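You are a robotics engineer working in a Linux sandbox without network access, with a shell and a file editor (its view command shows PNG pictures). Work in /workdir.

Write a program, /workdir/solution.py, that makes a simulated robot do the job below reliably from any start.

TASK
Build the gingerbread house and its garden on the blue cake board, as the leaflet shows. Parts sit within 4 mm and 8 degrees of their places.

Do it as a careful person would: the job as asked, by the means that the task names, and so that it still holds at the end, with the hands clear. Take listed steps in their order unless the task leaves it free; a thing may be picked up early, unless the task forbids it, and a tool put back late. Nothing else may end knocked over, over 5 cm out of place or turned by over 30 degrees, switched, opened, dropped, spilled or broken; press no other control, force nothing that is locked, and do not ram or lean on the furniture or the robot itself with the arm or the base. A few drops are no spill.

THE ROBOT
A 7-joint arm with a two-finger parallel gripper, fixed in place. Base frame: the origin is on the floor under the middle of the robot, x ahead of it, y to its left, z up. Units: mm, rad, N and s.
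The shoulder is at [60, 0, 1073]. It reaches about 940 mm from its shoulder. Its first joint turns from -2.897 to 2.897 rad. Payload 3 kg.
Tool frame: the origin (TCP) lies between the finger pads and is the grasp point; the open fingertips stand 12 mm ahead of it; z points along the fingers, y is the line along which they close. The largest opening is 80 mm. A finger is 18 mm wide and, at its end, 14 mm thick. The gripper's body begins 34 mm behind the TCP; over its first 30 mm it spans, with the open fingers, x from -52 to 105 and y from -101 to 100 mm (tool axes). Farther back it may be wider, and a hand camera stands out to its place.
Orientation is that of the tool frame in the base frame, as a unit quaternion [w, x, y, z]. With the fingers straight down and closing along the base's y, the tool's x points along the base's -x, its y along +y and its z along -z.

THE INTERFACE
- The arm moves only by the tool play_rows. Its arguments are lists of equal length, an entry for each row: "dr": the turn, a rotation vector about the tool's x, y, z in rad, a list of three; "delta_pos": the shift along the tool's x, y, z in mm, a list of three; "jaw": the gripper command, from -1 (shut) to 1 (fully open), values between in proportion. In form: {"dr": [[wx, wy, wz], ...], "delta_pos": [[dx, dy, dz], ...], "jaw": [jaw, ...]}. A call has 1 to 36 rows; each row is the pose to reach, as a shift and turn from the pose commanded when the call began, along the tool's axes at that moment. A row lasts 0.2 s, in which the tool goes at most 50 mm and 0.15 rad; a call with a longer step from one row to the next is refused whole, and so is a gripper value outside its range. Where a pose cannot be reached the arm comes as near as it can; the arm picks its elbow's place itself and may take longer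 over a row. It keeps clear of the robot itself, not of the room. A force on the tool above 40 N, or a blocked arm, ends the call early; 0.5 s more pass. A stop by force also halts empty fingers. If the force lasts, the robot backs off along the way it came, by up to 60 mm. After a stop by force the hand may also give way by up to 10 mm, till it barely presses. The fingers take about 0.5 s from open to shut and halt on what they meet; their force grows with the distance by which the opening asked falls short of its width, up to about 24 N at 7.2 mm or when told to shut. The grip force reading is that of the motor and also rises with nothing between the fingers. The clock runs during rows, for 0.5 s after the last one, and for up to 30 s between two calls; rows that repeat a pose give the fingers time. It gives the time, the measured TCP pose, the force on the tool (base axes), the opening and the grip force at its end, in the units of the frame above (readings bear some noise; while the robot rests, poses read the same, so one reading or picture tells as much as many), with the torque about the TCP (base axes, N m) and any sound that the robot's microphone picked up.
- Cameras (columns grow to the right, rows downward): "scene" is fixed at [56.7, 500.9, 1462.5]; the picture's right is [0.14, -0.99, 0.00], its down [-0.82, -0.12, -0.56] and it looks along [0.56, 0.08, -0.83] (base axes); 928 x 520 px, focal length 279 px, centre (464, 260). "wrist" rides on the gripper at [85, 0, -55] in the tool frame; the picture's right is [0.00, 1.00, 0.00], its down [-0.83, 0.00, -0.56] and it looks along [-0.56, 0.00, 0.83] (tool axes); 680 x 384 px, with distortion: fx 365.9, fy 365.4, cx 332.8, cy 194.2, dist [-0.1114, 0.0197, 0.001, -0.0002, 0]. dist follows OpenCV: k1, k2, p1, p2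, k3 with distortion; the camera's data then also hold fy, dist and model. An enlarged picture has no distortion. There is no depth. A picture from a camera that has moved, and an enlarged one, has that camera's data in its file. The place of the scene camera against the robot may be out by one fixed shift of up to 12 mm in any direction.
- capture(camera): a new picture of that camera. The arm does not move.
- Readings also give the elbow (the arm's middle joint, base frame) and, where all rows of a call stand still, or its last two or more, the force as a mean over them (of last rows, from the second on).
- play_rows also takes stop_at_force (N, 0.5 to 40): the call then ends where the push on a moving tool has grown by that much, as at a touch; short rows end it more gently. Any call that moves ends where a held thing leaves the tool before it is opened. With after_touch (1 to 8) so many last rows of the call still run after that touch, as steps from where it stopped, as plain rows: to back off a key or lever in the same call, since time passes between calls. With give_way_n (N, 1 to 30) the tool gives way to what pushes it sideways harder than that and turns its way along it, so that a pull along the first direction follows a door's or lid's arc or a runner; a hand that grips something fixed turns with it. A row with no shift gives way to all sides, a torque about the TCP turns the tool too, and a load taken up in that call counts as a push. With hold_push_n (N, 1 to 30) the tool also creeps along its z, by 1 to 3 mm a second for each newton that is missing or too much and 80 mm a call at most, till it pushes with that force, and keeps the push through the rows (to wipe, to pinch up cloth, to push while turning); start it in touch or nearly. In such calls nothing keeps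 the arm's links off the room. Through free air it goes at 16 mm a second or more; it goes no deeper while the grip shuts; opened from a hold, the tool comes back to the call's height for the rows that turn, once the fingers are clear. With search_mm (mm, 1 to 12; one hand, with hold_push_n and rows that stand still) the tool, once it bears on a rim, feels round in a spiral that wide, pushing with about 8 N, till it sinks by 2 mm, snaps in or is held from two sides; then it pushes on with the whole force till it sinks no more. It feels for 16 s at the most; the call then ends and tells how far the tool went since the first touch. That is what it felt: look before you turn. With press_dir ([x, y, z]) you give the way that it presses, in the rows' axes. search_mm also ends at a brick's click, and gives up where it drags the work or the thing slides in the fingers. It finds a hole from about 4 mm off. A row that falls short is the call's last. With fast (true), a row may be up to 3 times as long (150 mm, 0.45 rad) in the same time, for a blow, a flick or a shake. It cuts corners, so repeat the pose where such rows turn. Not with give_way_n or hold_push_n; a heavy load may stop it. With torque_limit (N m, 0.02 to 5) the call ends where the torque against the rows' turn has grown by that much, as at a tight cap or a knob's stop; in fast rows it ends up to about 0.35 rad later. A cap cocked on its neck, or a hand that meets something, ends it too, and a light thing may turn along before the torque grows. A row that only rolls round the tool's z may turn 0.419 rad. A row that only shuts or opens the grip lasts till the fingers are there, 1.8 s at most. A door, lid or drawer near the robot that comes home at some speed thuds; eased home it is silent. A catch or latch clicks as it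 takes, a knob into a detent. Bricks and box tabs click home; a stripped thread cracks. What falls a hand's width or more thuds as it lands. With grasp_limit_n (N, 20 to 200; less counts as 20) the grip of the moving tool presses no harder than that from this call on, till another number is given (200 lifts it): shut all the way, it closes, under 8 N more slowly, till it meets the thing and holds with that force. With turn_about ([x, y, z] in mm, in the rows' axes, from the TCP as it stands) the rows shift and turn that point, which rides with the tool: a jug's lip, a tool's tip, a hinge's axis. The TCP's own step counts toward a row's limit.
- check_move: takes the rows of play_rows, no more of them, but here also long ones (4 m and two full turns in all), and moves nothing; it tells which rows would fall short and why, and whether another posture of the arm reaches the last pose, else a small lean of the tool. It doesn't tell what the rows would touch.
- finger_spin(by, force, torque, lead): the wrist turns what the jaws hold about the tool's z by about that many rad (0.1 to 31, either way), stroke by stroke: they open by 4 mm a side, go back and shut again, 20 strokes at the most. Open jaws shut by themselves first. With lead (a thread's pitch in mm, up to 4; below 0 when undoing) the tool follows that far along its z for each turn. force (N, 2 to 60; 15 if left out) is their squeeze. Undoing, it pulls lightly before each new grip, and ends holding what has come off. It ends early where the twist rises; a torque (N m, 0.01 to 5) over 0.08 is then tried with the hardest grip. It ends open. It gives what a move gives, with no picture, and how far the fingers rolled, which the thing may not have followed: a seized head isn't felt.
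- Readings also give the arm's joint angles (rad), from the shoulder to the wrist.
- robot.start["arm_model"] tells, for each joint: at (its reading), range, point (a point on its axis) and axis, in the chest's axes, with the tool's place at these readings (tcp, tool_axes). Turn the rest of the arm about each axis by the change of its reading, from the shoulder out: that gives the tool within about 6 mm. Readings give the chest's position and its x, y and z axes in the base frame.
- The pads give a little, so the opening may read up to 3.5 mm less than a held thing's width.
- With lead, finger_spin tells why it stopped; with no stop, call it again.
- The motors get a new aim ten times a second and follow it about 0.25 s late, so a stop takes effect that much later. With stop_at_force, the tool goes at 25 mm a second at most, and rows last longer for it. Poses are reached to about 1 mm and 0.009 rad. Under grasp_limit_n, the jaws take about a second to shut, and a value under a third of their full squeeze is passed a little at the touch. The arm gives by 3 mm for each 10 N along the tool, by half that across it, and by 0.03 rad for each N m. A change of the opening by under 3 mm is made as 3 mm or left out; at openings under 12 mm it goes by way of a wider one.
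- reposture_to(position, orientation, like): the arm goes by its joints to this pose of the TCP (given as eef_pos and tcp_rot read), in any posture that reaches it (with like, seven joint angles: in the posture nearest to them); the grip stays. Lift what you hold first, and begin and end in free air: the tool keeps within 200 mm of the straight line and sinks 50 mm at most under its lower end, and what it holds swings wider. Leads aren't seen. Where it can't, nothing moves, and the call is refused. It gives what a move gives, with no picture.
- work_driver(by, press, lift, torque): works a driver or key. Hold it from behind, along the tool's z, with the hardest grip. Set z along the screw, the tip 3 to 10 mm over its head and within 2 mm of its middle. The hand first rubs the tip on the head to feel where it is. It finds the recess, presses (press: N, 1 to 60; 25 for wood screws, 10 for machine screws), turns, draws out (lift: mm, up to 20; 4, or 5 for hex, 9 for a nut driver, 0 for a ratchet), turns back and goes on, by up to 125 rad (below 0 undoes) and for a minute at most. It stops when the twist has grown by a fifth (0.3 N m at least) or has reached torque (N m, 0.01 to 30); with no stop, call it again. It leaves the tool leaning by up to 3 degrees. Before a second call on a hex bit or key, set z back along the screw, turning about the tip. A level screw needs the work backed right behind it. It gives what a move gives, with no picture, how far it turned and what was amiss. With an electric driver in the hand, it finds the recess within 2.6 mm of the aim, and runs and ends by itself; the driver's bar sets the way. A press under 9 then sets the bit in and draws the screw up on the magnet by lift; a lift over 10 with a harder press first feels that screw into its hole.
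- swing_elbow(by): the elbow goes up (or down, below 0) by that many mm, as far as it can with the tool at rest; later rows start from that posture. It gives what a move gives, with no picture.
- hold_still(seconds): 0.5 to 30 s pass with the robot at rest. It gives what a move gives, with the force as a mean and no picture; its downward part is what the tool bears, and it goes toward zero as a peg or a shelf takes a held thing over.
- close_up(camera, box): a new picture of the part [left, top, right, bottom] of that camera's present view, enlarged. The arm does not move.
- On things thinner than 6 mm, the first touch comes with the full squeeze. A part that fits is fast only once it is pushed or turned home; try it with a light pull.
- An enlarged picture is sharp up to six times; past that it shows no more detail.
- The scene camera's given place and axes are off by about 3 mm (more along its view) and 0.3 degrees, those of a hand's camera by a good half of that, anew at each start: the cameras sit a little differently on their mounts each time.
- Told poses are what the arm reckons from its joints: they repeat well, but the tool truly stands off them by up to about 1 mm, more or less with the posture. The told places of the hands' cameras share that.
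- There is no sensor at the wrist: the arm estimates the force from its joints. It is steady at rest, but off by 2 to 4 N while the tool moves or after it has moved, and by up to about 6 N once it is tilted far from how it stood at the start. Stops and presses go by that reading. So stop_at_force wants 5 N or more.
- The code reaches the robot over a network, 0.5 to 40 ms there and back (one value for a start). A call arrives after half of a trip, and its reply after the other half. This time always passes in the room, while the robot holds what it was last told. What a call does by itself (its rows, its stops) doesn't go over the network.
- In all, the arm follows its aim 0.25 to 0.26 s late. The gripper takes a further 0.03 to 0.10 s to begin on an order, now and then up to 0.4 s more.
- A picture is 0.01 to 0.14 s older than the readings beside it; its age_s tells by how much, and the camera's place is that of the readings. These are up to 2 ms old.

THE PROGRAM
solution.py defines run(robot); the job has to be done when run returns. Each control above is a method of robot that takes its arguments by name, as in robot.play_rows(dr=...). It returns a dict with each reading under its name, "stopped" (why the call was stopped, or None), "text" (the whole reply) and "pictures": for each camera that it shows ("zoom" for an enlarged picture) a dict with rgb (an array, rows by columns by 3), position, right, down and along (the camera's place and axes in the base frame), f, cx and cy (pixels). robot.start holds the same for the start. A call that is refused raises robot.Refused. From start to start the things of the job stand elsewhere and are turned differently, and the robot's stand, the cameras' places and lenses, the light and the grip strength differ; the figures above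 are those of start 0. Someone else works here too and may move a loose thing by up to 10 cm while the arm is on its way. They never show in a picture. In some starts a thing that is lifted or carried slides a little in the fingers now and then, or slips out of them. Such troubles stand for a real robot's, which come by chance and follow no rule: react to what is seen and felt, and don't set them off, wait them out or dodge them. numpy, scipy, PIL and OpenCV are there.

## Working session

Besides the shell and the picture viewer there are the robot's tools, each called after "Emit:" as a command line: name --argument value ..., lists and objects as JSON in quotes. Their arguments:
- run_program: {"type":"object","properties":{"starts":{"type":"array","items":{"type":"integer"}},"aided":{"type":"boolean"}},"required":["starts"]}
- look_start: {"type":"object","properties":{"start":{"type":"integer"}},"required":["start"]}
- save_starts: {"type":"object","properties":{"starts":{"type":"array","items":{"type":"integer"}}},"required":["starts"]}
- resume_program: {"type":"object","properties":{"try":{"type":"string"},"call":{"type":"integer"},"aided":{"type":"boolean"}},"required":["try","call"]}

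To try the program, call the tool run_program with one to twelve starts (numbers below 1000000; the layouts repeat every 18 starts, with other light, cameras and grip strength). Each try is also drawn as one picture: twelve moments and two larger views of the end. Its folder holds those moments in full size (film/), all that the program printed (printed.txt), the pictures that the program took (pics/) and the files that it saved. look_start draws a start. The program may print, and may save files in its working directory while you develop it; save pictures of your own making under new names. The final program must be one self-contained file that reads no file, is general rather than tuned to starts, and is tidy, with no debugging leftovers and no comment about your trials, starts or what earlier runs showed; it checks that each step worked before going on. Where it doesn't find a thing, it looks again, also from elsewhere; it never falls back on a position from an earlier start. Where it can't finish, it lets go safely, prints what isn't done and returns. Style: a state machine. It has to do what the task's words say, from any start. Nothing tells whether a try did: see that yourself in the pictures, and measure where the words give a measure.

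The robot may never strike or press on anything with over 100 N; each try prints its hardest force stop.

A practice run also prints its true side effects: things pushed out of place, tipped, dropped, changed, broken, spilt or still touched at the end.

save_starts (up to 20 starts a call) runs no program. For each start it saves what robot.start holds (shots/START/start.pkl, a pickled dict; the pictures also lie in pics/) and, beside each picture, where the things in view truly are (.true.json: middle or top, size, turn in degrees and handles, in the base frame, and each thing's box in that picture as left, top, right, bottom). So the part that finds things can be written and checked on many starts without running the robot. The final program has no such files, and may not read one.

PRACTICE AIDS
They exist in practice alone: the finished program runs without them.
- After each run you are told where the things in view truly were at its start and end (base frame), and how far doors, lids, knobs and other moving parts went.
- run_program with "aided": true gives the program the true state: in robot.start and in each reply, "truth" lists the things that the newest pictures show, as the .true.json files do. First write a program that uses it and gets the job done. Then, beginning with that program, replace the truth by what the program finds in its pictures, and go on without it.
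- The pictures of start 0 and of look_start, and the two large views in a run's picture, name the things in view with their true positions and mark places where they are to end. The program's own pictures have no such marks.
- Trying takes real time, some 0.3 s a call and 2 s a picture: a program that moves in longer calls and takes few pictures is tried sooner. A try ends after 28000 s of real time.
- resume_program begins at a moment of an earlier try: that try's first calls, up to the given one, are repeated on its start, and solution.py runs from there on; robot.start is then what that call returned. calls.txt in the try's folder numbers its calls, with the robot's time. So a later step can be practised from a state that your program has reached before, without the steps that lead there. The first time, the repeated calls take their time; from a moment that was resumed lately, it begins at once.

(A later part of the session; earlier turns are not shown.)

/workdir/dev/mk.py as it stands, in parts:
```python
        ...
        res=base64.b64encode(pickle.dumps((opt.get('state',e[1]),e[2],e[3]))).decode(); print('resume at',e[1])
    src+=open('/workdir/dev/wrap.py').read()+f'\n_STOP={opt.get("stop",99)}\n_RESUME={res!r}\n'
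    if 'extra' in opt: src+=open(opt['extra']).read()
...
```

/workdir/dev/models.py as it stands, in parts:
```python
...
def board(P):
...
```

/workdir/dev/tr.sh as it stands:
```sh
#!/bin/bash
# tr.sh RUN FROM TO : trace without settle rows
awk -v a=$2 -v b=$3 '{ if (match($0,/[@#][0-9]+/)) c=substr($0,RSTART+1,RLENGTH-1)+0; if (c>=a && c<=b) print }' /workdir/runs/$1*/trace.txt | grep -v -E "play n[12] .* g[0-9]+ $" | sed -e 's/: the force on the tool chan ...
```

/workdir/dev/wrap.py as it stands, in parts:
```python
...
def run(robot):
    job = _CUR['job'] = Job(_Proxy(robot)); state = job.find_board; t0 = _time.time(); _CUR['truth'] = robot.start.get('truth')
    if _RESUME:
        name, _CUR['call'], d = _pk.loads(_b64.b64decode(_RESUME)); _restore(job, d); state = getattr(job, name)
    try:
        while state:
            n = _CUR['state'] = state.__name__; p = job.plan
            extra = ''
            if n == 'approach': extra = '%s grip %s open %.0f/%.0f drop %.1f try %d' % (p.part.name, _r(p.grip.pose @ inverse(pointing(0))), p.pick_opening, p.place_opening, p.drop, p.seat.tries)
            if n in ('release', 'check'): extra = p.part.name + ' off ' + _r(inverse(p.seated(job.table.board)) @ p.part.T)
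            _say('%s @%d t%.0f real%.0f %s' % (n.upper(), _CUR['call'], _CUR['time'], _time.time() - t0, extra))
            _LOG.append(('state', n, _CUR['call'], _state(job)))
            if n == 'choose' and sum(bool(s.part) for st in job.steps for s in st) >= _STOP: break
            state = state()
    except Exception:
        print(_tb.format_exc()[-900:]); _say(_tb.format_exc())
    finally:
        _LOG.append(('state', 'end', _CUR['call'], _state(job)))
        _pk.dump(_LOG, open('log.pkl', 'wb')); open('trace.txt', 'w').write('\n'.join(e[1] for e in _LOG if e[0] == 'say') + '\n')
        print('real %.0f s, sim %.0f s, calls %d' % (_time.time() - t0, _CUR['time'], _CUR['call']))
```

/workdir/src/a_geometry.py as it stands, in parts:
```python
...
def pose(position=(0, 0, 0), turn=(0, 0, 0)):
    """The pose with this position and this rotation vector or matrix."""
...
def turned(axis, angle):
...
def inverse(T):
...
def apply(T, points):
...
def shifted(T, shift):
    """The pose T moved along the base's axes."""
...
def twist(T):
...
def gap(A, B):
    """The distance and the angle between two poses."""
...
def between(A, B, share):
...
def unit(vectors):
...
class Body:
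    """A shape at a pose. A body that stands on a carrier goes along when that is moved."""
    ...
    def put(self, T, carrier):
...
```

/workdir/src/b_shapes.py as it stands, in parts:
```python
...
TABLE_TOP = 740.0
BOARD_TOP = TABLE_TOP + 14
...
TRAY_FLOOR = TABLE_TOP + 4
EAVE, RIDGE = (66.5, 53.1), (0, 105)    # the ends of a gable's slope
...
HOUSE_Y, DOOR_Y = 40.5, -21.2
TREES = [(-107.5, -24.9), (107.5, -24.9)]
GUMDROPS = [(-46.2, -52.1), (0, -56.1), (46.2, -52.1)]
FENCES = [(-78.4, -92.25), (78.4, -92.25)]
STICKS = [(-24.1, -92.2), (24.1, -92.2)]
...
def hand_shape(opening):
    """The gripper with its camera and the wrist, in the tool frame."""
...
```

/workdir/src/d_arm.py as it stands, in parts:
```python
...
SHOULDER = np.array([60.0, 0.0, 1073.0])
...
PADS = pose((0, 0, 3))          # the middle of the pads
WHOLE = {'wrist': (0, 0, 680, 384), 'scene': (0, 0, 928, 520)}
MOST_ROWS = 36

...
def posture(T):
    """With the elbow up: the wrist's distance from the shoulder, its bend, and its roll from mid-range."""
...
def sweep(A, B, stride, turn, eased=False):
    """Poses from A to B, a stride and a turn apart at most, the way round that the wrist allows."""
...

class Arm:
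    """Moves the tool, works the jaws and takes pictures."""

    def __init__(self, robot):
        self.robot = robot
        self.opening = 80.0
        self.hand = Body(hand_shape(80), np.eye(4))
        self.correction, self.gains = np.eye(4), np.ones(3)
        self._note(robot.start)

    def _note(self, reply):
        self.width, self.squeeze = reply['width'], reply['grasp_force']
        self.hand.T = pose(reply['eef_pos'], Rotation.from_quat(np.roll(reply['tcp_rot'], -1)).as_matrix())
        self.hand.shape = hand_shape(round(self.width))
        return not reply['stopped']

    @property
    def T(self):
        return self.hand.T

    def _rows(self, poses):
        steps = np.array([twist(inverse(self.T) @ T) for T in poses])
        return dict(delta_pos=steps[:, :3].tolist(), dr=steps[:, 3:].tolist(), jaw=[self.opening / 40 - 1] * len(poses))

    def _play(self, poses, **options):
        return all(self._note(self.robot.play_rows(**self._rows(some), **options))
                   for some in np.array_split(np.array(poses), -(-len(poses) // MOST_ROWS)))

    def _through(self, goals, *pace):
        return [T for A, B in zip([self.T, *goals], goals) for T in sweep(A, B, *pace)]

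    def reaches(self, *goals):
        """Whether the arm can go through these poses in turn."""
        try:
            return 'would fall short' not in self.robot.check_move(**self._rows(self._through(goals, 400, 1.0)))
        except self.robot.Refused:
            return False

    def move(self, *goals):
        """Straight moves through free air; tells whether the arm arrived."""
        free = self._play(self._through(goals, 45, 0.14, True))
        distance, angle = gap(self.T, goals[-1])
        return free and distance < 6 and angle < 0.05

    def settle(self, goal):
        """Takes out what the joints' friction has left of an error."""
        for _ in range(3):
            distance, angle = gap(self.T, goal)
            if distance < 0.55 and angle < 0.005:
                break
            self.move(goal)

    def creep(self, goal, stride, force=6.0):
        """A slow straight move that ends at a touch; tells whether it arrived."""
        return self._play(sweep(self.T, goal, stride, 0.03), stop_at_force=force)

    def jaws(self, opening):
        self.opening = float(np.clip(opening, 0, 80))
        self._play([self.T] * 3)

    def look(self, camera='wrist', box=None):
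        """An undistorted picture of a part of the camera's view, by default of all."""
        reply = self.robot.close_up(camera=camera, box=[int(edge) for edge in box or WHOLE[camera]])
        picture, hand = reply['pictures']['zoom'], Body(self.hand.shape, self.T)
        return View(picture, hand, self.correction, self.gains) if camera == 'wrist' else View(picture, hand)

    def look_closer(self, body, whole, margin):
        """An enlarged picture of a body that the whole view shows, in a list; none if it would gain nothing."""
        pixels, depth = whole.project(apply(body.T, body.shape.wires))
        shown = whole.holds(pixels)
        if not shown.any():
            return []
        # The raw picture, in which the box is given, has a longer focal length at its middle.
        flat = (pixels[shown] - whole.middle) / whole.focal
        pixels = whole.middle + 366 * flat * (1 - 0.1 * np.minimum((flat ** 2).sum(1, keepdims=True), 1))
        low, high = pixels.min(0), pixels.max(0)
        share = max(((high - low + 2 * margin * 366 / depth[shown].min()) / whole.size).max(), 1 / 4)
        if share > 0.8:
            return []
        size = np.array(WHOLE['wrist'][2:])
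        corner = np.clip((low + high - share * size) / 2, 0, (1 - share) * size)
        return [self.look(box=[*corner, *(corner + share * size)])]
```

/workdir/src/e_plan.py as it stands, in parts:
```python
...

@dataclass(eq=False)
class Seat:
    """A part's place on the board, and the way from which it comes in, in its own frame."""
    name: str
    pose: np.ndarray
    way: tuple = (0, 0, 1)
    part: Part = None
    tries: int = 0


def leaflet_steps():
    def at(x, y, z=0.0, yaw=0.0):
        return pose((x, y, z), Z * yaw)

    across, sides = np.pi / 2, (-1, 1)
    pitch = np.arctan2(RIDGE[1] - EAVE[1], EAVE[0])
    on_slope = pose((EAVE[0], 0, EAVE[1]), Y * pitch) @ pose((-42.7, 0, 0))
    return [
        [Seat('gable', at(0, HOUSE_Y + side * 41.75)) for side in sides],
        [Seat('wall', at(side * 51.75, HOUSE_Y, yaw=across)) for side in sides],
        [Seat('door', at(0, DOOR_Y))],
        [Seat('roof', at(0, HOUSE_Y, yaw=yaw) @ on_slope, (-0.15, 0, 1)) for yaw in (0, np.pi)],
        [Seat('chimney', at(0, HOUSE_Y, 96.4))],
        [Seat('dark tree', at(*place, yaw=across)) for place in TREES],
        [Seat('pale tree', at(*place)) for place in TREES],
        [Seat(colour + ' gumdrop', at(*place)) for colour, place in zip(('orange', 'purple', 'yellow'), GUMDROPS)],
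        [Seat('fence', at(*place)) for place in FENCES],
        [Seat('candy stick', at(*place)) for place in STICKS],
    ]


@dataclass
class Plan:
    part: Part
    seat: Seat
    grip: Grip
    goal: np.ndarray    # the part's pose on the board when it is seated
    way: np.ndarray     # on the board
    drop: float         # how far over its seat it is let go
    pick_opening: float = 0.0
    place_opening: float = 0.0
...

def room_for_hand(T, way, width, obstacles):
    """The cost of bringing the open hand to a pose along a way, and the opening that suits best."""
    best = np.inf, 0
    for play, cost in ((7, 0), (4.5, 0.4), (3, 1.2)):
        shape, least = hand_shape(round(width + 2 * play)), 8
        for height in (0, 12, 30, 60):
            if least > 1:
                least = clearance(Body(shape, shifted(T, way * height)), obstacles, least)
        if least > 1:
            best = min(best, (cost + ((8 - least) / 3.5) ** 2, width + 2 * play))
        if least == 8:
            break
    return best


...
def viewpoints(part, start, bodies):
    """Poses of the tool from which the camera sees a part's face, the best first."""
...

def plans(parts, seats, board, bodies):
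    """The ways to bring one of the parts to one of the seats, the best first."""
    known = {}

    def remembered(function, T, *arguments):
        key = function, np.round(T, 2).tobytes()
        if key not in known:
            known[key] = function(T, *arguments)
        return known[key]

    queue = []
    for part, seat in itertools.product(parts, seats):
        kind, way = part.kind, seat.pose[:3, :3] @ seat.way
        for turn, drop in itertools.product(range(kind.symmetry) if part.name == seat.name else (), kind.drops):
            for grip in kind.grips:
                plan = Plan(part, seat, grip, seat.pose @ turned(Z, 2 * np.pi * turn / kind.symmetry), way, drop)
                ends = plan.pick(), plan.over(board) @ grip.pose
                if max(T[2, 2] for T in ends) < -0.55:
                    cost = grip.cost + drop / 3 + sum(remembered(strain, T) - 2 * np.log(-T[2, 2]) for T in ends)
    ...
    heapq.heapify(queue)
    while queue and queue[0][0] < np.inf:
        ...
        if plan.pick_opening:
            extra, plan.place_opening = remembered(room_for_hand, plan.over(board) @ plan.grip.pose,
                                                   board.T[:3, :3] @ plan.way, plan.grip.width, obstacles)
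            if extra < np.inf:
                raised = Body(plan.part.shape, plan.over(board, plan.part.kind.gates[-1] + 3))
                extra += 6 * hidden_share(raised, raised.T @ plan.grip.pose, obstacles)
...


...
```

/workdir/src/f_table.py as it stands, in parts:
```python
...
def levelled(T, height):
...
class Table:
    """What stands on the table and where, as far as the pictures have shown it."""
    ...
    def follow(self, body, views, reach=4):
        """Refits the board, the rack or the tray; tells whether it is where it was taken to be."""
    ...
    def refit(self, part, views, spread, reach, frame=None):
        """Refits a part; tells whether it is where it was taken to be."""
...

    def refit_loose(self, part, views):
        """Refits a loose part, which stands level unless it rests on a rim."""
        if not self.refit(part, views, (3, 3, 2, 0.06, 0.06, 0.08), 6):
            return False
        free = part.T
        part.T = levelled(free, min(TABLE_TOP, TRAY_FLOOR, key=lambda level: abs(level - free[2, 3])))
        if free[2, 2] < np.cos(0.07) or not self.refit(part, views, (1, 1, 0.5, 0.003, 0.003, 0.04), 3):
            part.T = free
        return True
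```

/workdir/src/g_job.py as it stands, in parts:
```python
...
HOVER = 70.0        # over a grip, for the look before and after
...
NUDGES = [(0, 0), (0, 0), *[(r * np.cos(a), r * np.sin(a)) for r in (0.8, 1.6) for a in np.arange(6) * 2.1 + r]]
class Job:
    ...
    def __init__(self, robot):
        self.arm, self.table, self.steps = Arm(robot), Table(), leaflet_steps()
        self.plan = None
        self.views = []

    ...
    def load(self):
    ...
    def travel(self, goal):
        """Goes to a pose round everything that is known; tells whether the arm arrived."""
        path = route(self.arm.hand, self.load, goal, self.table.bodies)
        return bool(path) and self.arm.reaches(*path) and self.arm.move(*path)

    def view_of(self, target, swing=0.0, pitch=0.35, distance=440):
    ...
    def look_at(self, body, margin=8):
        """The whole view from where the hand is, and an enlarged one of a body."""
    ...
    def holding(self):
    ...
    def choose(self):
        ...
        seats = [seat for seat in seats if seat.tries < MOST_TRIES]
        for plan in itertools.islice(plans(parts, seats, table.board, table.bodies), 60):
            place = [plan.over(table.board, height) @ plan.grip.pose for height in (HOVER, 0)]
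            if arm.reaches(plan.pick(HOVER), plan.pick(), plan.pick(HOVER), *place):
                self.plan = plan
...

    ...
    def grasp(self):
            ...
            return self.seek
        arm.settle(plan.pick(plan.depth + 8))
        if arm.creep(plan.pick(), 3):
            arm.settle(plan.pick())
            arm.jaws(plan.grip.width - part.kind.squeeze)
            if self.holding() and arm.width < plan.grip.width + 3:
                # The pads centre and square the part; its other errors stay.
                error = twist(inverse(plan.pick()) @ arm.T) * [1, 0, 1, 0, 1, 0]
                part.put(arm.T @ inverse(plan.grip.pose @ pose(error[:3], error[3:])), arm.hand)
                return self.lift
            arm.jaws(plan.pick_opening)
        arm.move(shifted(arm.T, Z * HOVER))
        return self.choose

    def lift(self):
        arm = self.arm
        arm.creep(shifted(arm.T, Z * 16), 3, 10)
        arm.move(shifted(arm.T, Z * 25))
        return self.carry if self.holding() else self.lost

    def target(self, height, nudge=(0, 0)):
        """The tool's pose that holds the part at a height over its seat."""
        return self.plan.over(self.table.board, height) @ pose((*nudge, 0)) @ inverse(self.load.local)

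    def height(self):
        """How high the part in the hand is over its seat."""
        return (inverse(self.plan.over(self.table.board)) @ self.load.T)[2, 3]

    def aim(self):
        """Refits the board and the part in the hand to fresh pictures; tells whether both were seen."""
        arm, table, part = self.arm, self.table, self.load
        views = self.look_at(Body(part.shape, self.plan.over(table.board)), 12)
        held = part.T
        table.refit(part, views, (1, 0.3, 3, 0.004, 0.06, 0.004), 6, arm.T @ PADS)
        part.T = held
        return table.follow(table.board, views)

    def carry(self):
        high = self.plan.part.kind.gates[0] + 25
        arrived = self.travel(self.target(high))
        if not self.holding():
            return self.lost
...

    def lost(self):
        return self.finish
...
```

```bash
cd /workdir; python3 - <<'E'
p='src/d_arm.py'; s=open(p).read()
s=s.replace("MOST_ROWS = 36","MOST_ROWS = 30")
old=s[s.index("class Arm:"):s.index("    def look(self")]
new='''class Arm:
    """Moves the tool, works the jaws and takes pictures."""

    def __init__(self, robot):
        self.robot = robot
        self.opening = 80.0
        self.hand = Body(hand_shape(80), np.eye(4))
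        self.correction, self.gains = np.eye(4), np.ones(3)
        self._note(robot.start)
        self.commanded = self.T

    def _note(self, reply):
        self.width, self.elbow = reply['width'], np.array(reply['elbow'])
        self.hand.T = pose(reply['eef_pos'], Rotation.from_quat(np.roll(reply['tcp_rot'], -1)).as_matrix())
        self.hand.shape = hand_shape(round(self.width))

    @property
    def T(self):
        return self.hand.T

    def _rows(self, poses):
        steps = np.array([twist(inverse(self.commanded) @ T) for T in poses])
        for before, turn in zip(steps[:, 3:], steps[1:, 3:]):
            turn[:] = min(turn, turn - 2 * np.pi * unit(turn), key=lambda way: np.linalg.norm(way - before))
        return dict(delta_pos=steps[:, :3].tolist(), dr=steps[:, 3:].tolist(), jaw=[self.opening / 40 - 1] * len(poses))

    def _play(self, poses, **options):
        for some in np.array_split(np.array(poses), -(-len(poses) // MOST_ROWS)):
            reply = self.robot.play_rows(**self._rows(some), **options)
            self._note(reply)
            # The joints stick and slip, so one reading tells only roughly what is commanded.
            self.commanded = self.T if reply['stopped'] else between(some[-1], self.T, 0.4)
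            if reply['stopped']:
                return False
        return True

    def _through(self, goals, *pace):
        return [T for A, B in zip([self.commanded, *goals], goals) for T in sweep(A, B, *pace)]

    def reaches(self, *goals):
        """Whether the arm can go through these poses in turn."""
        try:
            return 'would fall short' not in self.robot.check_move(**self._rows(self._through(goals, 400, 1.0)))
        except self.robot.Refused:
            return False

    def move(self, *goals):
        """Straight moves through free air; tells whether the arm arrived."""
        free = self._play(self._through(goals, 45, 0.14, True))
        distance, angle = gap(self.T, goals[-1])
        return free and distance < 6 and angle < 0.05

    def settle(self, goal, point=(0, 0, 0)):
        """Goes to a pose close by, until a point that rides with the tool is well in its place."""
        for _ in range(4):
            miss = apply(goal, point) - apply(self.T, point)
            if np.linalg.norm(miss * [1, 1, 0.4]) < 0.55 and gap(self.T, goal)[1] < 0.009:
                break
            self.move(goal)

    def creep(self, shift, stride, force=6.0):
        """A slow straight shift that ends at a touch; tells whether it went all the way."""
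        return self._play(sweep(self.commanded, shifted(self.commanded, shift), stride, 1), stop_at_force=force)

    def jaws(self, opening):
        self.opening = float(np.clip(opening, 0, 80))
        self._play([self.commanded] * 3)

    def raise_elbow(self):
        """Brings the elbow back over the line to the wrist if it has strayed to the side."""
        wrist = apply(self.T, Z * -207)
        if abs((self.elbow - SHOULDER) @ unit(np.cross(Z, wrist - SHOULDER))) > 45:
            self._note(self.robot.swing_elbow(by=100))

'''
s=s.replace(old,new); open(p,'w').write(s)

p='src/e_plan.py'; s=open(p).read()
old=s[s.index("@dataclass(eq=False)\nclass Seat:"):s.index("def room_for_hand")]
new='''@dataclass(eq=False)
class Seat:
    """A part's place on a base, and the way from which it comes in, in its own frame."""
    name: str
    base: Body
    pose: np.ndarray
    way: tuple = (0, 0, 1)
    mate: 'Seat' = None     # the seat of the part that it slots into
    part: Part = None
    tries: int = 0

    @property
    def T(self):
        if self.mate:
            return self.base.T @ pose((*self.mate.part.local[:2, 3], 0), self.pose[:3, :3])
        return self.base.T @ self.pose


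def leaflet_steps(board):
    def seat(name, x, y, z=0.0, yaw=0.0, **more):
        return Seat(name, board, pose((x, y, z), Z * yaw), **more)

    across, sides = np.pi / 2, (-1, 1)
    pitch = np.arctan2(RIDGE[1] - EAVE[1], EAVE[0])
    on_slope = pose((EAVE[0], 0, EAVE[1]), Y * pitch) @ pose((-42.7, 0, 0))
    dark_trees = [seat('dark tree', *place, yaw=across) for place in TREES]
    return [
        [seat('gable', 0, HOUSE_Y + side * 41.75) for side in sides],
        [seat('wall', side * 51.75, HOUSE_Y, yaw=across) for side in sides],
        [seat('door', 0, DOOR_Y)],
        [Seat('roof', board, pose(Y * HOUSE_Y, Z * yaw) @ on_slope, (-0.15, 0, 1)) for yaw in (0, np.pi)],
        [seat('chimney', 0, HOUSE_Y, 96.4)],
        dark_trees,
        [seat('pale tree', *place, mate=mate) for place, mate in zip(TREES, dark_trees)],
        [seat(colour + ' gumdrop', *place) for colour, place in zip(('orange', 'purple', 'yellow'), GUMDROPS)],
        [seat('fence', *place) for place in FENCES],
        [seat('candy stick', *place) for place in STICKS],
    ]


@dataclass
class Plan:
    part: Part
    seat: Seat
    grip: Grip
    turn: float         # of the part on its seat, one of those in which it looks the same
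    drop: float         # how far over its seat it is let go
    pick_opening: float = 0.0
    place_opening: float = 0.0

    @property
    def depth(self):
        """How far the fingertips reach down past the part's top."""
        return self.part.shape.corners[:, 2].max() - self.grip.pose[2, 3] + 15

    @property
    def way(self):
        return self.seat.T[:3, :3] @ self.seat.way

    @property
    def seated(self):
        return self.seat.T @ turned(Z, self.turn)

    def pick(self, height=0.0):
        return shifted(self.part.T @ self.grip.pose, Z * height)

    def over(self, height=0.0):
        """The part's pose at a height over the place where it is let go."""
        return shifted(self.seated, self.way * (self.drop + height))

    def place(self, height=0.0):
        return self.over(height) @ self.grip.pose


'''
s=s.replace(old,new)
s=s.replace("def plans(parts, seats, board, bodies):","def plans(parts, seats, bodies):")
s=s.replace("        kind, way = part.kind, seat.pose[:3, :3] @ seat.way\n","        kind = part.kind\n")
s=s.replace("Plan(part, seat, grip, seat.pose @ turned(Z, 2 * np.pi * turn / kind.symmetry), way, drop)","Plan(part, seat, grip, 2 * np.pi * turn / kind.symmetry, drop)")
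s=s.replace("ends = plan.pick(), plan.over(board) @ grip.pose","ends = plan.pick(), plan.place()")
s=s.replace('''remembered(room_for_hand, plan.over(board) @ plan.grip.pose,
                                                   board.T[:3, :3] @ plan.way, plan.grip.width, obstacles)''','''remembered(room_for_hand, plan.place(), plan.way, plan.grip.width, obstacles)''')
s=s.replace("plan.over(board, plan.part.kind.gates[-1] + 3)","plan.over(plan.part.kind.gates[-1] + 3)")
open(p,'w').write(s)

p='src/f_table.py'; s=open(p).read()
old=s[s.index("    def refit_loose"):]
new='''    def refit_loose(self, part, views):
        """Refits a loose part, which stands level unless it rests on a rim."""
        if not self.refit(part, views, (3, 3, 2, 0.06, 0.06, 0.08), 6):
            return False
        free = part.T
        part.T = levelled(free, min(TABLE_TOP, TRAY_FLOOR, BOARD_TOP, key=lambda level: abs(level - free[2, 3])))
        distance, angle = gap(part.T, free)
        if distance > 3 or angle > 0.07 or not self.refit(part, views, (1, 1, 0.5, 0.003, 0.003, 0.04), 3):
            part.T = free
        return True
'''
s=s.replace(old,new); open(p,'w').write(s)

p='src/g_job.py'; s=open(p).read()
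s=s.replace('''        self.arm, self.table, self.steps = Arm(robot), Table(), leaflet_steps()
''','''        self.arm, self.table = Arm(robot), Table()
        self.steps = leaflet_steps(self.table.board)
''')
s=s.replace('''        return bool(path) and self.arm.reaches(*path) and self.arm.move(*path)
''','''        if not (path and self.arm.reaches(*path) and self.arm.move(*path)):
            return False
        self.arm.raise_elbow()
        return True
''')
s=s.replace('''plans(parts, seats, table.board, table.bodies), 60):
            place = [plan.over(table.board, height) @ plan.grip.pose for height in (HOVER, 0)]
            if arm.reaches(plan.pick(HOVER), plan.pick(), plan.pick(HOVER), *place):''','''plans(parts, seats, table.bodies), 60):
            if arm.reaches(plan.pick(HOVER), plan.pick(), plan.pick(HOVER), plan.place(HOVER), plan.place()):''')
old=s[s.index("        arm.settle(plan.pick(plan.depth + 8))"):s.index("    def lost(self):")]
new='''        arm.settle(plan.pick(plan.depth + 8))
        if arm.creep(-Z * (plan.depth + 8), 3):
            arm.settle(plan.pick())
            arm.jaws(plan.grip.width - part.kind.squeeze)
            if self.holding() and arm.width < plan.grip.width + 3:
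                # The pads centre and square the part; its other errors stay.
                error = twist(inverse(plan.pick()) @ arm.T) * [1, 0, 1, 0, 1, 0]
                part.put(arm.T @ inverse(plan.grip.pose @ pose(error[:3], error[3:])), arm.hand)
                return self.lift
            arm.jaws(plan.pick_opening)
        arm.move(shifted(arm.T, Z * HOVER))
        return self.choose

    def lift(self):
        arm = self.arm
        arm.creep(Z * 16, 3, 10)
        arm.move(shifted(arm.T, Z * 25))
        return self.carry if self.holding() else self.lost

    def target(self, height, nudge=(0, 0)):
        """The tool's pose that holds the part at a height over its seat."""
        return self.plan.over(height) @ pose((*nudge, 0)) @ inverse(self.load.local)

    def height(self):
        """How high the part in the hand is over its seat."""
        return (inverse(self.plan.over()) @ self.load.T)[2, 3]

    def aim(self):
        """Refits the board and the part in the hand to fresh pictures; tells whether both were seen."""
        arm, table, part = self.arm, self.table, self.load
        views = self.look_at(Body(part.shape, self.plan.over()), 12)
        held = part.T
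        table.refit(part, views, (1, 0.3, 3, 0.004, 0.06, 0.004), 6, arm.T @ PADS)
        part.T = held
        return table.follow(table.board, views)

    def carry(self):
        high = self.plan.part.kind.gates[0] + 25
        arrived = self.travel(self.target(high))
        if not self.holding():
            return self.lost
        if not arrived:
            return self.finish
        self.aim()
        return self.insert

    def insert(self):
        arm, plan, gates = self.arm, self.plan, self.plan.part.kind.gates
        for gate in gates:
            for nudge in NUDGES:
                arm.creep(plan.way * (gate + 3 - self.height()), 4, 9)
                self.aim()
                arm.settle(self.target(gate + 3, nudge), self.load.local[:3, 3])
                below = gate - 4 if gate > gates[-1] else 0 if plan.drop else -2
                arm.creep(plan.way * (below - self.height()), 1.5, 9)
                if not self.holding():
                    return self.lost
                if self.height() < max(below, 0) + 1.8:
                    break
            else:
                return self.finish
        return self.release

    def release(self):
        arm, plan = self.arm, self.plan
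        arm.jaws(plan.place_opening)
        plan.part.put(plan.seated, plan.seat.base)
        arm.creep(plan.way * (plan.depth + 12), 4, 8)
        return self.check

    def check(self):
        arm, table, plan, part = self.arm, self.table, self.plan, self.plan.part
        if not any(map(self.travel, viewpoints(part, arm.T, table.bodies))):
            return self.finish
        views = self.look_at(part)
        table.follow(table.board, views)
        seen = table.refit(part, views, (2, 2, 3, 0.05, 0.05, 0.05), 8)
        part.T = plan.seated
        table.refit(part, views, (0.5, 0.5, 0.2, 0.003, 0.003, 0.01), 2.5)
        plan.seat.part = part
        return self.choose

'''
s=s.replace(old,new); open(p,'w').write(s)
p='dev/wrap.py'; s=open(p).read()
s=s.replace("p.seated(job.table.board)","p.seated")
open(p,'w').write(s)
E
python3 dev/mk.py dev
```

```text
1606 lines
```

Emit:
run_program --starts '[3,1,2]' --aided true

```text
start 3: the program ran to its end; ended at 665 s after 498 calls; force stops 0; side effects: house tree low0 broken; house tree high0 broken; house tree low1 broken; house tree high1 broken; house tree high0 is still touched; picture: runs/017_start3/film.png
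truly, at the start (base frame, mm): cake board middle [477.0, 347.0, 754.0], turned -44.0 degrees; gingerbread gable middle [325.0, 592.0, 802.0], turned -44.0 degrees; gingerbread wall middle [233.0, 607.0, 779.0], turned -44.0 degrees; gingerbread roof middle [706.0, 198.0, 757.0], turned -50.0 degrees; dark tree biscuit middle [142.0, 548.0, 785.0], turned -44.0 degrees; pale tree biscuit middle [179.0, 586.0, 789.0], turned -44.0 degrees; fence wafer middle [105.0, 510.0, 767.0], turned -44.0 degrees; candy stick middle [263.0, 431.0, 778.0], turned -44.0 degrees; gingerbread gable middle [333.0, 658.0, 802.0], turned -44.0 degrees; gingerbread wall middle [314.0, 529.0, 779.0], turned -44.0 degrees; gingerbread roof middle [777.0, 114.0, 757.0], turned -50.0 degrees; dark tree biscuit middle [207.0, 485.0, 785.0], turned -44.0 degrees; pale tree biscuit middle [244.0, 523.0, 789.0], turned -44.0 degrees; fence wafer middle [170.0, 447.0, 767.0], turned -44.0 degrees; candy stick middle [300.0, 469.0, 778.0], turned -44.0 degrees; chocolate door middle [226.0, 393.0, 773.0], turned -44.0 degrees
truly, at the end (base frame, mm): cake board middle [477.0, 347.0, 754.0], turned -44.0 degrees; gingerbread gable middle [477.0, 346.0, 806.0], turned -44.0 degrees; gingerbread wall middle [469.0, 413.0, 783.0], turned -134.0 degrees; gingerbread roof middle [476.0, 406.0, 843.0], turned 136.0 degrees; dark tree biscuit middle [-10536.0, -1131.0, -59965.0], turned -44.0 degrees; pale tree biscuit middle [385.0, 401.0, 800.0], turned -44.0 degrees; fence wafer middle [105.0, 510.0, 767.0], turned -44.0 degrees; candy stick middle [263.0, 431.0, 778.0], turned -44.0 degrees; gingerbread gable middle [535.0, 406.0, 806.0], turned -44.0 degrees; gingerbread wall middle [543.0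, 341.0, 783.0], turned -134.0 degrees; gingerbread roof middle [536.0, 347.0, 843.0], turned -44.0 degrees; dark tree biscuit middle [-14779.0, 3111.0, -59965.0], turned -44.0 degrees; pale tree biscuit middle [-15486.0, 3818.0, -59961.0], turned -44.0 degrees; fence wafer middle [170.0, 447.0, 767.0], turned -44.0 degrees; candy stick middle [300.0, 469.0, 778.0], turned -44.0 degrees; biscuit chimney middle [506.0, 376.0, 877.0], turned -44.0 degrees
Not done: pale tree, orange gumdrop, purple gumdrop, yellow gumdrop, fence, fence, candy stick, candy stick
real 803 s, sim 665 s, calls 498

start 1: the program ran to its end; ended at 204 s after 142 calls; force stops 0; side effects: house gable1 is still touched; picture: runs/017_start1/film.png
truly, at the start (base frame, mm): cake board middle [573.0, 422.0, 754.0], turned -43.0 degrees; gingerbread gable middle [399.0, 647.0, 802.0], turned -44.0 degrees; gingerbread wall middle [308.0, 661.0, 779.0], turned -44.0 degrees; gingerbread roof middle [779.0, 256.0, 757.0], turned -52.0 degrees; dark tree biscuit middle [217.0, 601.0, 785.0], turned -44.0 degrees; pale tree biscuit middle [254.0, 640.0, 789.0], turned -44.0 degrees; fence wafer middle [180.0, 563.0, 767.0], turned -44.0 degrees; candy stick middle [339.0, 485.0, 778.0], turned -44.0 degrees; gingerbread gable middle [407.0, 713.0, 802.0], turned -44.0 degrees; gingerbread wall middle [389.0, 584.0, 779.0], turned -44.0 degrees; gingerbread roof middle [847.0, 170.0, 757.0], turned -52.0 degrees; dark tree biscuit middle [282.0, 539.0, 785.0], turned -44.0 degrees; pale tree biscuit middle [319.0, 577.0, 789.0], turned -44.0 degrees; fence wafer middle [246.0, 501.0, 767.0], turned -44.0 degrees; candy stick middle [375.0, 524.0, 778.0], turned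 -44.0 degrees; chocolate door middle [302.0, 447.0, 773.0], turned -44.0 degrees
truly, at the end (base frame, mm): cake board middle [573.0, 422.0, 754.0], turned -43.0 degrees; gingerbread gable middle [572.0, 422.0, 806.0], turned -43.0 degrees; gingerbread wall middle [308.0, 661.0, 779.0], turned -44.0 degrees; gingerbread roof middle [779.0, 256.0, 757.0], turned -52.0 degrees; dark tree biscuit middle [217.0, 601.0, 785.0], turned -44.0 degrees; pale tree biscuit middle [254.0, 640.0, 789.0], turned -44.0 degrees; fence wafer middle [180.0, 563.0, 767.0], turned -44.0 degrees; candy stick middle [339.0, 485.0, 778.0], turned -44.0 degrees; gingerbread gable middle [630.0, 481.0, 807.0], turned -43.0 degrees; gingerbread wall middle [389.0, 584.0, 779.0], turned -44.0 degrees; gingerbread roof middle [847.0, 170.0, 757.0], turned -52.0 degrees; dark tree biscuit middle [282.0, 539.0, 785.0], turned -44.0 degrees; pale tree biscuit middle [319.0, 577.0, 789.0], turned -44.0 degrees; fence wafer middle [246.0, 501.0, 767.0], turned -44.0 degrees; candy stick middle [375.0, 524.0, 778.0], turned -44.0 degrees; chocolate door middle [302.0, 447.0, 773.0], turned -44.0 degrees
Not done: gable, wall, wall, door, roof, roof, chimney, dark tree, dark tree, pale tree, pale tree, orange gumdrop, purple gumdrop, yellow gumdrop, fence, fence, candy stick, candy stick
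real 275 s, sim 204 s, calls 142

start 2: the program ran to its end; ended at 344 s after 257 calls; force stops 0; side effects: house door is still touched; picture: runs/017_start2/film.png
truly, at the start (base frame, mm): cake board middle [502.0, 350.0, 754.0], turned -53.0 degrees; gingerbread gable middle [330.0, 578.0, 802.0], turned -48.0 degrees; gingerbread wall middle [239.0, 598.0, 779.0], turned -48.0 degrees; gingerbread roof middle [718.0, 219.0, 757.0], turned -43.0 degrees; dark tree biscuit middle [145.0, 544.0, 785.0], turned -48.0 degrees; pale tree biscuit middle [184.0, 580.0, 789.0], turned -48.0 degrees; fence wafer middle [106.0, 508.0, 767.0], turned -48.0 degrees; candy stick middle [259.0, 420.0, 778.0], turned -48.0 degrees; gingerbread gable middle [342.0, 643.0, 802.0], turned -48.0 degrees; gingerbread wall middle [315.0, 515.0, 779.0], turned -48.0 degrees; gingerbread roof middle [798.0, 144.0, 757.0], turned -43.0 degrees; dark tree biscuit middle [206.0, 478.0, 785.0], turned -48.0 degrees; pale tree biscuit middle [245.0, 513.0, 789.0], turned -48.0 degrees; fence wafer middle [167.0, 442.0, 767.0], turned -48.0 degrees; candy stick middle [298.0, 456.0, 778.0], turned -48.0 degrees; chocolate door middle [219.0, 384.0, 773.0], turned -48.0 degrees
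truly, at the end (base frame, mm): cake board middle [502.0, 350.0, 754.0], turned -53.0 degrees; gingerbread gable middle [501.0, 349.0, 806.0], turned -53.0 degrees; gingerbread wall middle [503.0, 415.0, 783.0], turned -143.0 degrees; gingerbread roof middle [718.0, 219.0, 757.0], turned -43.0 degrees; dark tree biscuit middle [145.0, 544.0, 785.0], turned -48.0 degrees; pale tree biscuit middle [184.0, 580.0, 789.0], turned -48.0 degrees; fence wafer middle [106.0, 508.0, 767.0], turned -48.0 degrees; candy stick middle [259.0, 420.0, 778.0], turned -48.0 degrees; gingerbread gable middle [567.0, 399.0, 806.0], turned -53.0 degrees; gingerbread wall middle [566.0, 333.0, 783.0], turned -143.0 degrees; gingerbread roof middle [798.0, 144.0, 757.0], turned -43.0 degrees; dark tree biscuit middle [206.0, 478.0, 785.0], turned -48.0 degrees; pale tree biscuit middle [245.0, 513.0, 789.0], turned -48.0 degrees; fence wafer middle [167.0, 442.0, 767.0], turned -48.0 degrees; candy stick middle [298.0, 456.0, 778.0], turned -48.0 degrees; chocolate door middle [484.0, 338.0, 786.0], turned 127.0 degrees
Not done: door, roof, roof, chimney, dark tree, dark tree, pale tree, pale tree, orange gumdrop, purple gumdrop, yellow gumdrop, fence, fence, candy stick, candy stick
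real 397 s, sim 344 s, calls 257
```

```bash
cd /workdir; cat > dev/sum.sh <<'E'
#!/bin/bash
# sum.sh RUN : one line per event
grep -E "^(APPR|RELE|LOST|FINI|SEEK|PUT|RECO|INSP|Trace)|short|stopped|REFU|swin|crack|thud|snap" /workdir/runs/$1*/trace.txt | sed -e 's/: the force on the tool changed[^.]*//' -e 's/; the commanded.*//' -e 's/, /,/g' -e 's/-0\.0/0/g' -e 's/\b0\.0/0/g' -e 's/ real[0-9]*//' -e 's/ (1 is at the shoulder)//' -e 's/another posture.*//' -e 's/stopped in row/STOP/'| cut -c1-125
E
chmod +x dev/sum.sh; dev/sum.sh 017_start3; dev/tr.sh 017_start1 55 100; dev/tr.sh 017_start2 165 200
```

```text
   #8 swin n0 d[0] f[-0.2,-0.6,-1.4] w79.9 g0 
   #15 swin n0 d[0] f[-2.5,0.2,1.0] w79.9 g0 
APPROACH @26 t43 gable grip [0 0 87.0|0 0 180.0] open 21/21 drop 0 try 0
RELEASE @45 t92 gable off [-0.4 0.7 0.6|0.2 0.1 0.3]
APPROACH @52 t100 gable grip [0 0 87.0|0 0 180.0] open 21/21 drop 0 try 0
RELEASE @69 t124 gable off [0 1.2 0.7|0.1 0.3 0.1]
APPROACH @76 t132 wall grip [0 0 50.0|0 0 180.0] open 21/21 drop 0 try 0
RELEASE @102 t166 wall off [-0.5 -0.2 0.1|-0.1 0.1 0.1]
   #107 swin n0 d[0] f[-1.1,-0.1,0.2] w21.1 g0 
APPROACH @110 t176 wall grip [0 0 50.0|0 0 180.0] open 21/21 drop 0 try 0
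RELEASE @138 t216 wall off [-0.4 0 0.3|0 0.2 -0.2]
APPROACH @145 t224 door grip [0 4.6 35.9|-9.4 9.4 89.6] open 44/44 drop 0 try 0
RELEASE @170 t258 door off [0.1 -0.4 0|0 0.1 0.1]
APPROACH @178 t274 roof grip [7.7 0 23.4|-18.8 0 179.0] open 42/42 drop 0 try 0
   #195 swin n0 d[0] f[-1.0,-1.8,-0.9] w27.7 g14 
   #205 play n11 d[-1.0,0,15.8] f[-0.3,-2.2,0.4] w27.7 g15 STOP 11
RELEASE @205 t308 roof off [-0.1 0.7 0.8|-0.2 -0.1 -0.2]
APPROACH @212 t314 roof grip [8.3 0 21.0|0 0 0] open 42/42 drop 0 try 0
   #238 play n11 d[-2.2,0,15.2] f[-1.7,-0.3,1.9] w27.5 g14 STOP 11
RELEASE @245 t366 roof off [0.2 -0.8 0.6|-0.2 -0.4 0]
APPROACH @252 t373 chimney grip [0 0 35.0|0 0 180.0] open 40/40 drop 0 try 0
   #274 play n10 d[0,0,14.8] f[-1.3,-0.2,2.9] w25.9 g12 STOP 10
   #283 play n10 d[-0.1,0,14.2] f[-1.9,0.6,1.7] w25.9 g12 STOP 10
   #289 play n11 d[-0.1,0,15.7] f[-1.6,-0.2,0.1] w25.9 g12 STOP 11
RELEASE @294 t422 chimney off [0.6 0.2 1.7|0.3 0.1 -0.1]
APPROACH @301 t430 dark tree grip [1.5 0 59.6|46.6 0 173.9] open 20/20 drop 0 try 0
RELEASE @325 t464 dark tree off [0.1 -0.3 -1.8|-0.1 -0.1 -0.2]
APPROACH @332 t473 dark tree grip [1.1 0 59.8|34.3 0 176.7] open 20/20 drop 0 try 0
RELEASE @355 t505 dark tree off [0.3 -0.3 -2.0|-0.1 -0.1 -0.2]
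APPROACH @362 t513 pale tree grip [-15.0 0 56.0|0 0 180.0] open 20/20 drop 0 try 0
   #366 swin n0 d[0] f[-1.8,-1.2,0.1] w20.5 g0 
RELEASE @392 t550 pale tree off [0 -0.1 -2.3|-0.1 0 0]
APPROACH @399 t559 pale tree grip [-15.0 0 56.0|0 0 180.0] open 20/20 drop 0 try 0
   #434 play n10 d[0,0,15.0] f[-2.0,-0.2,1.1] w5.9 g24 STOP 8
   #441 play n11 d[0,0,15.3] f[-2.2,-0.1,2.5] w5.9 g24 STOP 8
   #446 play n11 d[0,0,15.4] f[-2.2,-0.6,0.8] w5.9 g24 STOP 9
   #451 play n11 d[0,0,15.2] f[-2.7,-1.1,1.5] w5.9 g24 STOP 8
   #456 play n11 d[0,0,16.0] f[-2.1,-1.0,2.3] w5.9 g24 STOP 9
   #460 play n11 d[0,0,15.4] f[-2.0,0,2.3] w5.9 g24 STOP 9
   #464 play n11 d[0,0,15.2] f[-2.6,-1.4,0.6] w5.9 g24 STOP 9
   #468 play n11 d[0,0,15.6] f[-2.8,-0.8,1.9] w5.9 g24 STOP 9
   #472 play n10 d[0,0,14.8] f[-3.1,-0.9,2.2] w5.9 g24 STOP 8
   #477 play n11 d[0,0,15.8] f[-2.6,-0.8,1.6] w5.9 g23 STOP 8
   #481 play n11 d[0,0,15.8] f[-2.2,-0.5,2.0] w5.9 g24 STOP 10
   #487 play n11 d[0,0,15.3] f[-2.8,-0.7,1.9] w5.9 g24 STOP 10
   #494 play n11 d[0,0,16.2] f[-1.9,0.1,-0.2] w5.9 g24 STOP 7
   #498 play n11 d[0,0,15.7] f[-1.8,-0.4,2.1] w5.9 g24 STOP 9
FINISH @498 t665 
  fit gable [53,54,56] 0.96 [-0.1 0 0|0 0 0] err[0.1,0.1,1.6] 0 t0
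   #59 play n14 d[8.5,-0.1,40.2] f[0.4,-0.6,3.4] w21.3 g0 
   #60 play n3 d[0,0,0] f[-0.7,-1.1,4.7] w5.3 g14 
LIFT @60 t113 real125 
   #61 play n6 d[-3.3,0.1,-15.7] f[0.9,-0.9,-0.8] w5.3 g14 
CARRY @62 t116 real129 
   #64 play n16 d[312.7,11.3,-64.8] f[-1.7,1.9,1.5] w5.3 g14 
  fit gable [65] 0.85 [0.2 -0.3 1.9|0 -2.4 0] err[-1.0,1.3,7.2] -0 t0
  fit board [65] 0.80 [0.3 0.2 0.1|0 0 0.1] err[-0.3,0.5,0.8] -0 t0
INSERT @65 t119 real135 
   #66 play n6 d[4.3,0,20.6] f[1.3,-1.7,2.9] w5.3 g14 
  fit gable [67] 0.79 [-0.1 0.2 1.7|0 -1.8 0.1] err[-1.0,1.1,7.8] -1 t0
  fit board [67] 0.79 [-0.1 -0.1 0.2|0 0 0] err[-0.4,0.5,0.8] -0 t0
   #69 play n12 d[3.6,0,17.1] f[-0.2,0.3,1.0] w5.7 g15 stopped in row 10
  fit gable [71] 0.71 [0.2 0.2 2.0|0 -2.3 0.1] err[-1.4,0.8,7.0] -0 t0
  fit board [71] 0.81 [-0.1 0.2 0|0 0 0] err[-0.4,0.7,0.6] -0 t0
   #72 play n12 d[3.6,0.1,17.1] f[0.1,0,2.4] w5.3 g14 stopped in row 9
  fit gable [74] 0.70 [0.2 0 2.0|0 -2.3 0] err[-1.6,0.7,7.1] -0 t0
  fit board [74] 0.81 [0 0 0|0 0 0] err[-0.3,0.7,0.7] -0 t0
   #77 play n12 d[3.6,0,17.1] f[-0.5,0.6,2.7] w5.3 g14 stopped in row 9
  fit gable [79] 0.72 [-0.6 0.2 0.8|0 -2.4 0.1] err[-1.9,1.7,9.2] -0 t0
  fit board [79] 0.82 [-0.1 -0.1 0.1|0 0 0] err[-0.5,0.7,0.7] -0 t0
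   #82 play n12 d[3.6,0,17.0] f[0.9,-0.7,2.6] w5.3 g14 stopped in row 10
  fit gable [84] 0.77 [0.4 0.1 2.0|0 -1.9 0] err[-2.0,1.3,7.3] -0 t1
  fit board [84] 0.80 [0 0 -0.1|0 0 0] err[-0.5,0.7,0.5] -0 t0
   #88 play n12 d[3.4,0,16.6] f[-0.6,0.3,2.8] w5.3 g14 stopped in row 10
  fit gable [90] 0.86 [0 0 3.7|0 -1.5 0] err[-0.9,1.6,5.7] -0 t0
  fit board [90] 0.80 [0.1 -0.1 0|0 0 0] err[-0.5,0.5,0.6] -0 t0
   #94 play n12 d[3.6,0,17.1] f[0,-0.4,1.9] w5.3 g14 stopped in row 9
  fit gable [96] 0.69 [-0.3 0 1.3|0 -2.5 0] err[-2.0,1.5,7.9] -0 t0
  fit board [96] 0.80 [0.2 0.1 -0.1|0 0 0] err[-0.3,0.5,0.6] -0 t0
   #165 play n3 d[-7.5,0.6,35.0] f[-0.6,0,1.2] w43.6 g0 
  fit door [163,164,166,167] 0.80 [0.1 -0.1 0.1|-0.1 0 -0.1] err[0.2,-0.3,1.4] 0 t0
   #168 play n12 d[-7.1,0,33.2] f[0,0.4,0.5] w43.6 g0 
   #169 play n3 d[0,0,0] f[0.1,0.4,0.6] w29.4 g13 
LIFT @169 t254 real282 
   #170 play n6 d[3.3,0,-15.7] f[0.6,-0.6,-1.3] w29.4 g13 
CARRY @171 t256 real285 
   #173 play n22 d[-79.1,-110.8,-14.6] f[0.7,-1.1,-1.0] w29.0 g12 
   #174 play n21 d[102.9,-73.9,3.2] f[-0.6,0.4,0.7] w29.0 g12 
   #175 swin n0 d[0] f[-0.5,0.3,0.7] w29.0 g12 
  fit door [176,177] 00 [0 0 0|0 0 0] err[0.6,-0.7,4.1] 0 t0
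  fit board [176,177] 0.76 [1.0 1.8 0.4|-0.1 0.1 -0.1] err[1.1,-0.4,1.1] -0 t0
INSERT @177 t267 real297 
   #178 play n6 d[-4.4,0,21.2] f[-0.6,-1.2,0.6] w29.0 g12 
  fit door [179,180] 00 [0 0 0|0 0 0] err[0.7,-0.7,3.5] 0 t0
  fit board [179,180] 0.78 [0.1 -0.1 0.3|-0.1 0 0] err[1.1,-0.5,0.9] -0 t0
   #185 play n10 d[-2.8,0,13.5] f[-0.1,-1.0,0.3] w29.0 g12 stopped in row 10
   #186 play n3 d[1.9,0,-9.1] f[-0.8,0.2,-0.2] w29.0 g12 
  fit door [187,188] 00 [0 0 0|0 0 0] err[1.1,0,3.7] -0 t2
  fit board [187,188] 0.78 [0.2 0 0.3|0 0 0] err[1.2,-0.6,0.9] -0 t0
   #189 play n10 d[-2.8,0,13.7] f[-0.2,0.7,0.6] w29.0 g12 stopped in row 10
   #190 play n3 d[1.8,0,-9.0] f[-0.2,-0.1,-0.4] w29.0 g13 
  fit door [191,192] 00 [0 0 0|0 0 0] err[0.5,-0.2,3.0] -0 t2
  fit board [191,192] 0.77 [0 0.1 0.4|0 0 0] err[1.3,-0.6,1.1] -0 t0
   #195 play n10 d[-2.8,0,13.7] f[-0.5,-0.6,1.0] w29.0 g12 stopped in row 10
   #196 play n3 d[1.9,0,-9.2] f[0,-0.6,0.2] w29.0 g12 
  fit door [197,198] 00 [0 0 0|0 0 0] err[0.5,-0.1,2.9] 0 t0
  fit board [197,198] 0.75 [-0.1 0.2 0.5|0 0 0] err[1.3,-0.4,1.1] -0 t0
```

```bash
cd /workdir; dev/tr.sh 017_start3 301 328; dev/tr.sh 017_start3 362 380 | grep -v fit;  dev/tr.sh 017_start3 399 436 | grep -v "fit board"; cat runs/017_start3/printed.txt | head; ls runs/017_start3
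```

```text
APPROACH @301 t430 real487 dark tree grip [1.5 0 59.6|46.6 0 173.9] open 20/20 drop 0 try 0
   #302 play n3 d[0,0,0] f[-2.1,-0.4,-0.3] w20.0 g0 
   #304 play n19 d[-344.4,-106.8,127.2] f[-0.3,-1.1,-0.2] w20.0 g0 
  fit rack [305,306] 0.84 [1.8 0.1 0.4|-0.1 0 -0.1]
  fit dark tree [305,306] 0.93 [-0.1 0.2 0|0.3 0 0.4] err[0.7,-1.8,0.4] -0 t0
GRASP @306 t437 real492 
   #307 play n3 d[20.1,-0.3,31.4] f[-1.8,-1.1,-0.3] w20.0 g0 
  fit dark tree [305,306,308] 0.93 [-0.1 0 0|-0.1 0 0] err[0.7,-1.7,0.4] -0 t0
   #311 play n12 d[16.7,0,28.9] f[-1.6,-0.7,0.4] w20.0 g0 
   #314 play n3 d[0,0,0] f[-1.9,-1.7,-0.6] w7.9 g24 
LIFT @314 t447 real499 
   #315 play n6 d[-8.0,0,-13.9] f[-0.9,-1.1,-1.0] w7.9 g24 
CARRY @316 t449 real502 
   #318 play n17 d[160.6,32.0,-126.4] f[-1.8,-2.2,-0.3] w7.9 g24 
   #319 play n17 d[73.6,-204.0,4.4] f[-0.9,-1.1,-1.0] w7.9 g24 
  fit dark tree [320] 0.26 [-0.1 0.3 -0.4|0 0.1 0]
  fit board [320] 0.79 [-0.8 -1.8 0.3|0 0 -0.1] err[-1.3,0,1.0] -0 t0
INSERT @320 t458 real515 
   #321 play n7 d[12.0,0,20.8] f[-1.7,0.1,-0.5] w7.9 g24 
  fit dark tree [322] 0.28 [-0.1 0.3 -0.6|0 0.2 0]
  fit board [322] 0.81 [0.1 0 0.2|0 0 0] err[-1.2,-0.1,0.9] -0 t0
   #325 play n11 d[7.8,0,13.4] f[-1.2,-1.0,-1.3] w7.9 g24 
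RELEASE @325 t464 real524 dark tree off [0.1 -0.3 -1.8|-0.1 -0.1 -0.2]
   #326 play n3 d[0,0,0] f[-1.0,-0.9,-0.5] w20.0 g0 
   #327 play n10 d[-18.7,0,-32.4] f[-0.8,-1.3,-1.6] w20.0 g0 
CHECK @327 t468 real527 dark tree off [0 0 0|0 0 0]
APPROACH @362 t513 real575 pale tree grip [-15.0 0 56.0|0 0 180.0] open 20/20 drop 0 try 0
   #363 play n3 d[0,0,0] f[-2.4,1.0,1.2] w20.5 g0 
   #365 play n14 d[-173.2,148.5,47.9] f[-1.2,-1.3,0.1] w20.5 g0 
   #366 swin n0 d[0] f[-1.8,-1.2,0.1] w20.5 g0 
GRASP @368 t520 real580 
   #373 play n15 d[-0.1,-0.1,45.0] f[-2.5,0.6,0.8] w20.5 g0 
   #374 play n3 d[0,0,0] f[-2.4,0.6,1.0] w7.4 g24 
LIFT @374 t528 real587 
   #375 play n6 d[0,0,-16.0] f[-2.5,-0.3,-0.2] w7.4 g24 
CARRY @376 t530 real590 
   #378 play n25 d[397.7,-9.2,-57.7] f[-2.4,-0.8,1.0] w7.4 g24 
INSERT @380 t536 real599 
APPROACH @399 t559 real627 pale tree grip [-15.0 0 56.0|0 0 180.0] open 20/20 drop 0 try 0
   #400 play n3 d[0,0,0] f[-1.5,-0.2,-0.6] w20.3 g0 
   #402 play n23 d[-65.1,501.7,108.5] f[-3.0,-2.5,1.0] w20.3 g0 
  fit rack [403,404] 0.81 [-0.4 -0.5 0.8|0 0 -0.1]
  fit pale tree [403,404] 0.86 [-0.6 -0.1 0|-0.1 0 0.2] err[0.1,-1.0,0.8] -0 t0
GRASP @404 t567 real633 
  fit pale tree [403,404,406,407] 0.87 [-0.1 0 0|0 0 0.1] err[0.1,-0.9,0.8] -0 t0
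   #409 play n15 d[0.1,-0.1,45.0] f[-2.0,-0.8,0.1] w20.3 g0 
   #410 play n3 d[0,0,0] f[-2.1,-0.5,0.3] w5.9 g24 
LIFT @410 t574 real639 
   #411 play n6 d[0,0,-16.0] f[-2.2,0.1,-1.4] w5.9 g24 
CARRY @412 t576 real643 
   #414 play n15 d[272.4,-11.8,-57.7] f[-2.4,0.2,-1.2] w5.9 g24 
  fit pale tree [415,416] 0.95 [0 0.2 0.2|0.1 0.7 0] err[0.3,-0.4,0.6] -1 t0
INSERT @416 t580 real650 
   #417 play n6 d[0,0,22.1] f[-2.1,-0.6,-0.3] w5.9 g24 
  fit pale tree [418,419] 0.94 [0 0.1 0.4|0.1 0.9 0] err[0.3,-1.2,1.0] -1 t0
   #424 play n5 d[0,0,6.3] f[-2.3,-0.2,0.2] w5.9 g24 
   #425 play n7 d[0,0,27.9] f[-1.8,-1.1,0.1] w5.9 g24 
  fit pale tree [426,427] 0.93 [-0.2 0.2 0|0 0.9 0] err[-0.5,-0.8,1.0] 0 t0
   #431 play n5 d[0,0,6.9] f[-1.9,-1.1,0.1] w5.9 g24 
   #432 play n5 d[0,0,17.9] f[-2.2,-0.4,0.3] w5.9 g23 
  fit pale tree [433] 0.94 [0.1 0.4 -0.3|0 0.6 0.1] err[-0.2,-0.3,1.2] -0 t0
   #434 play n10 d[0,0,15.0] f[-2.0,-0.2,1.1] w5.9 g24 stopped in row 8
  fit pale tree [436] 0.92 [0.3 0.3 0.8|0.1 1.2 0] err[0.3,-0.5,-0.4] -0 t1
Not done: pale tree, orange gumdrop, purple gumdrop, yellow gumdrop, fence, fence, candy stick, candy stick
real 803 s, sim 665 s, calls 498
calls.txt
film
film.png
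log.pkl
pics
printed.txt
solution.py
trace.txt
```

```bash
cd /workdir/dev; python3 rep.py 017_start2 2 0.75 r166 r176 r179 180
```

```text
(no output)
```

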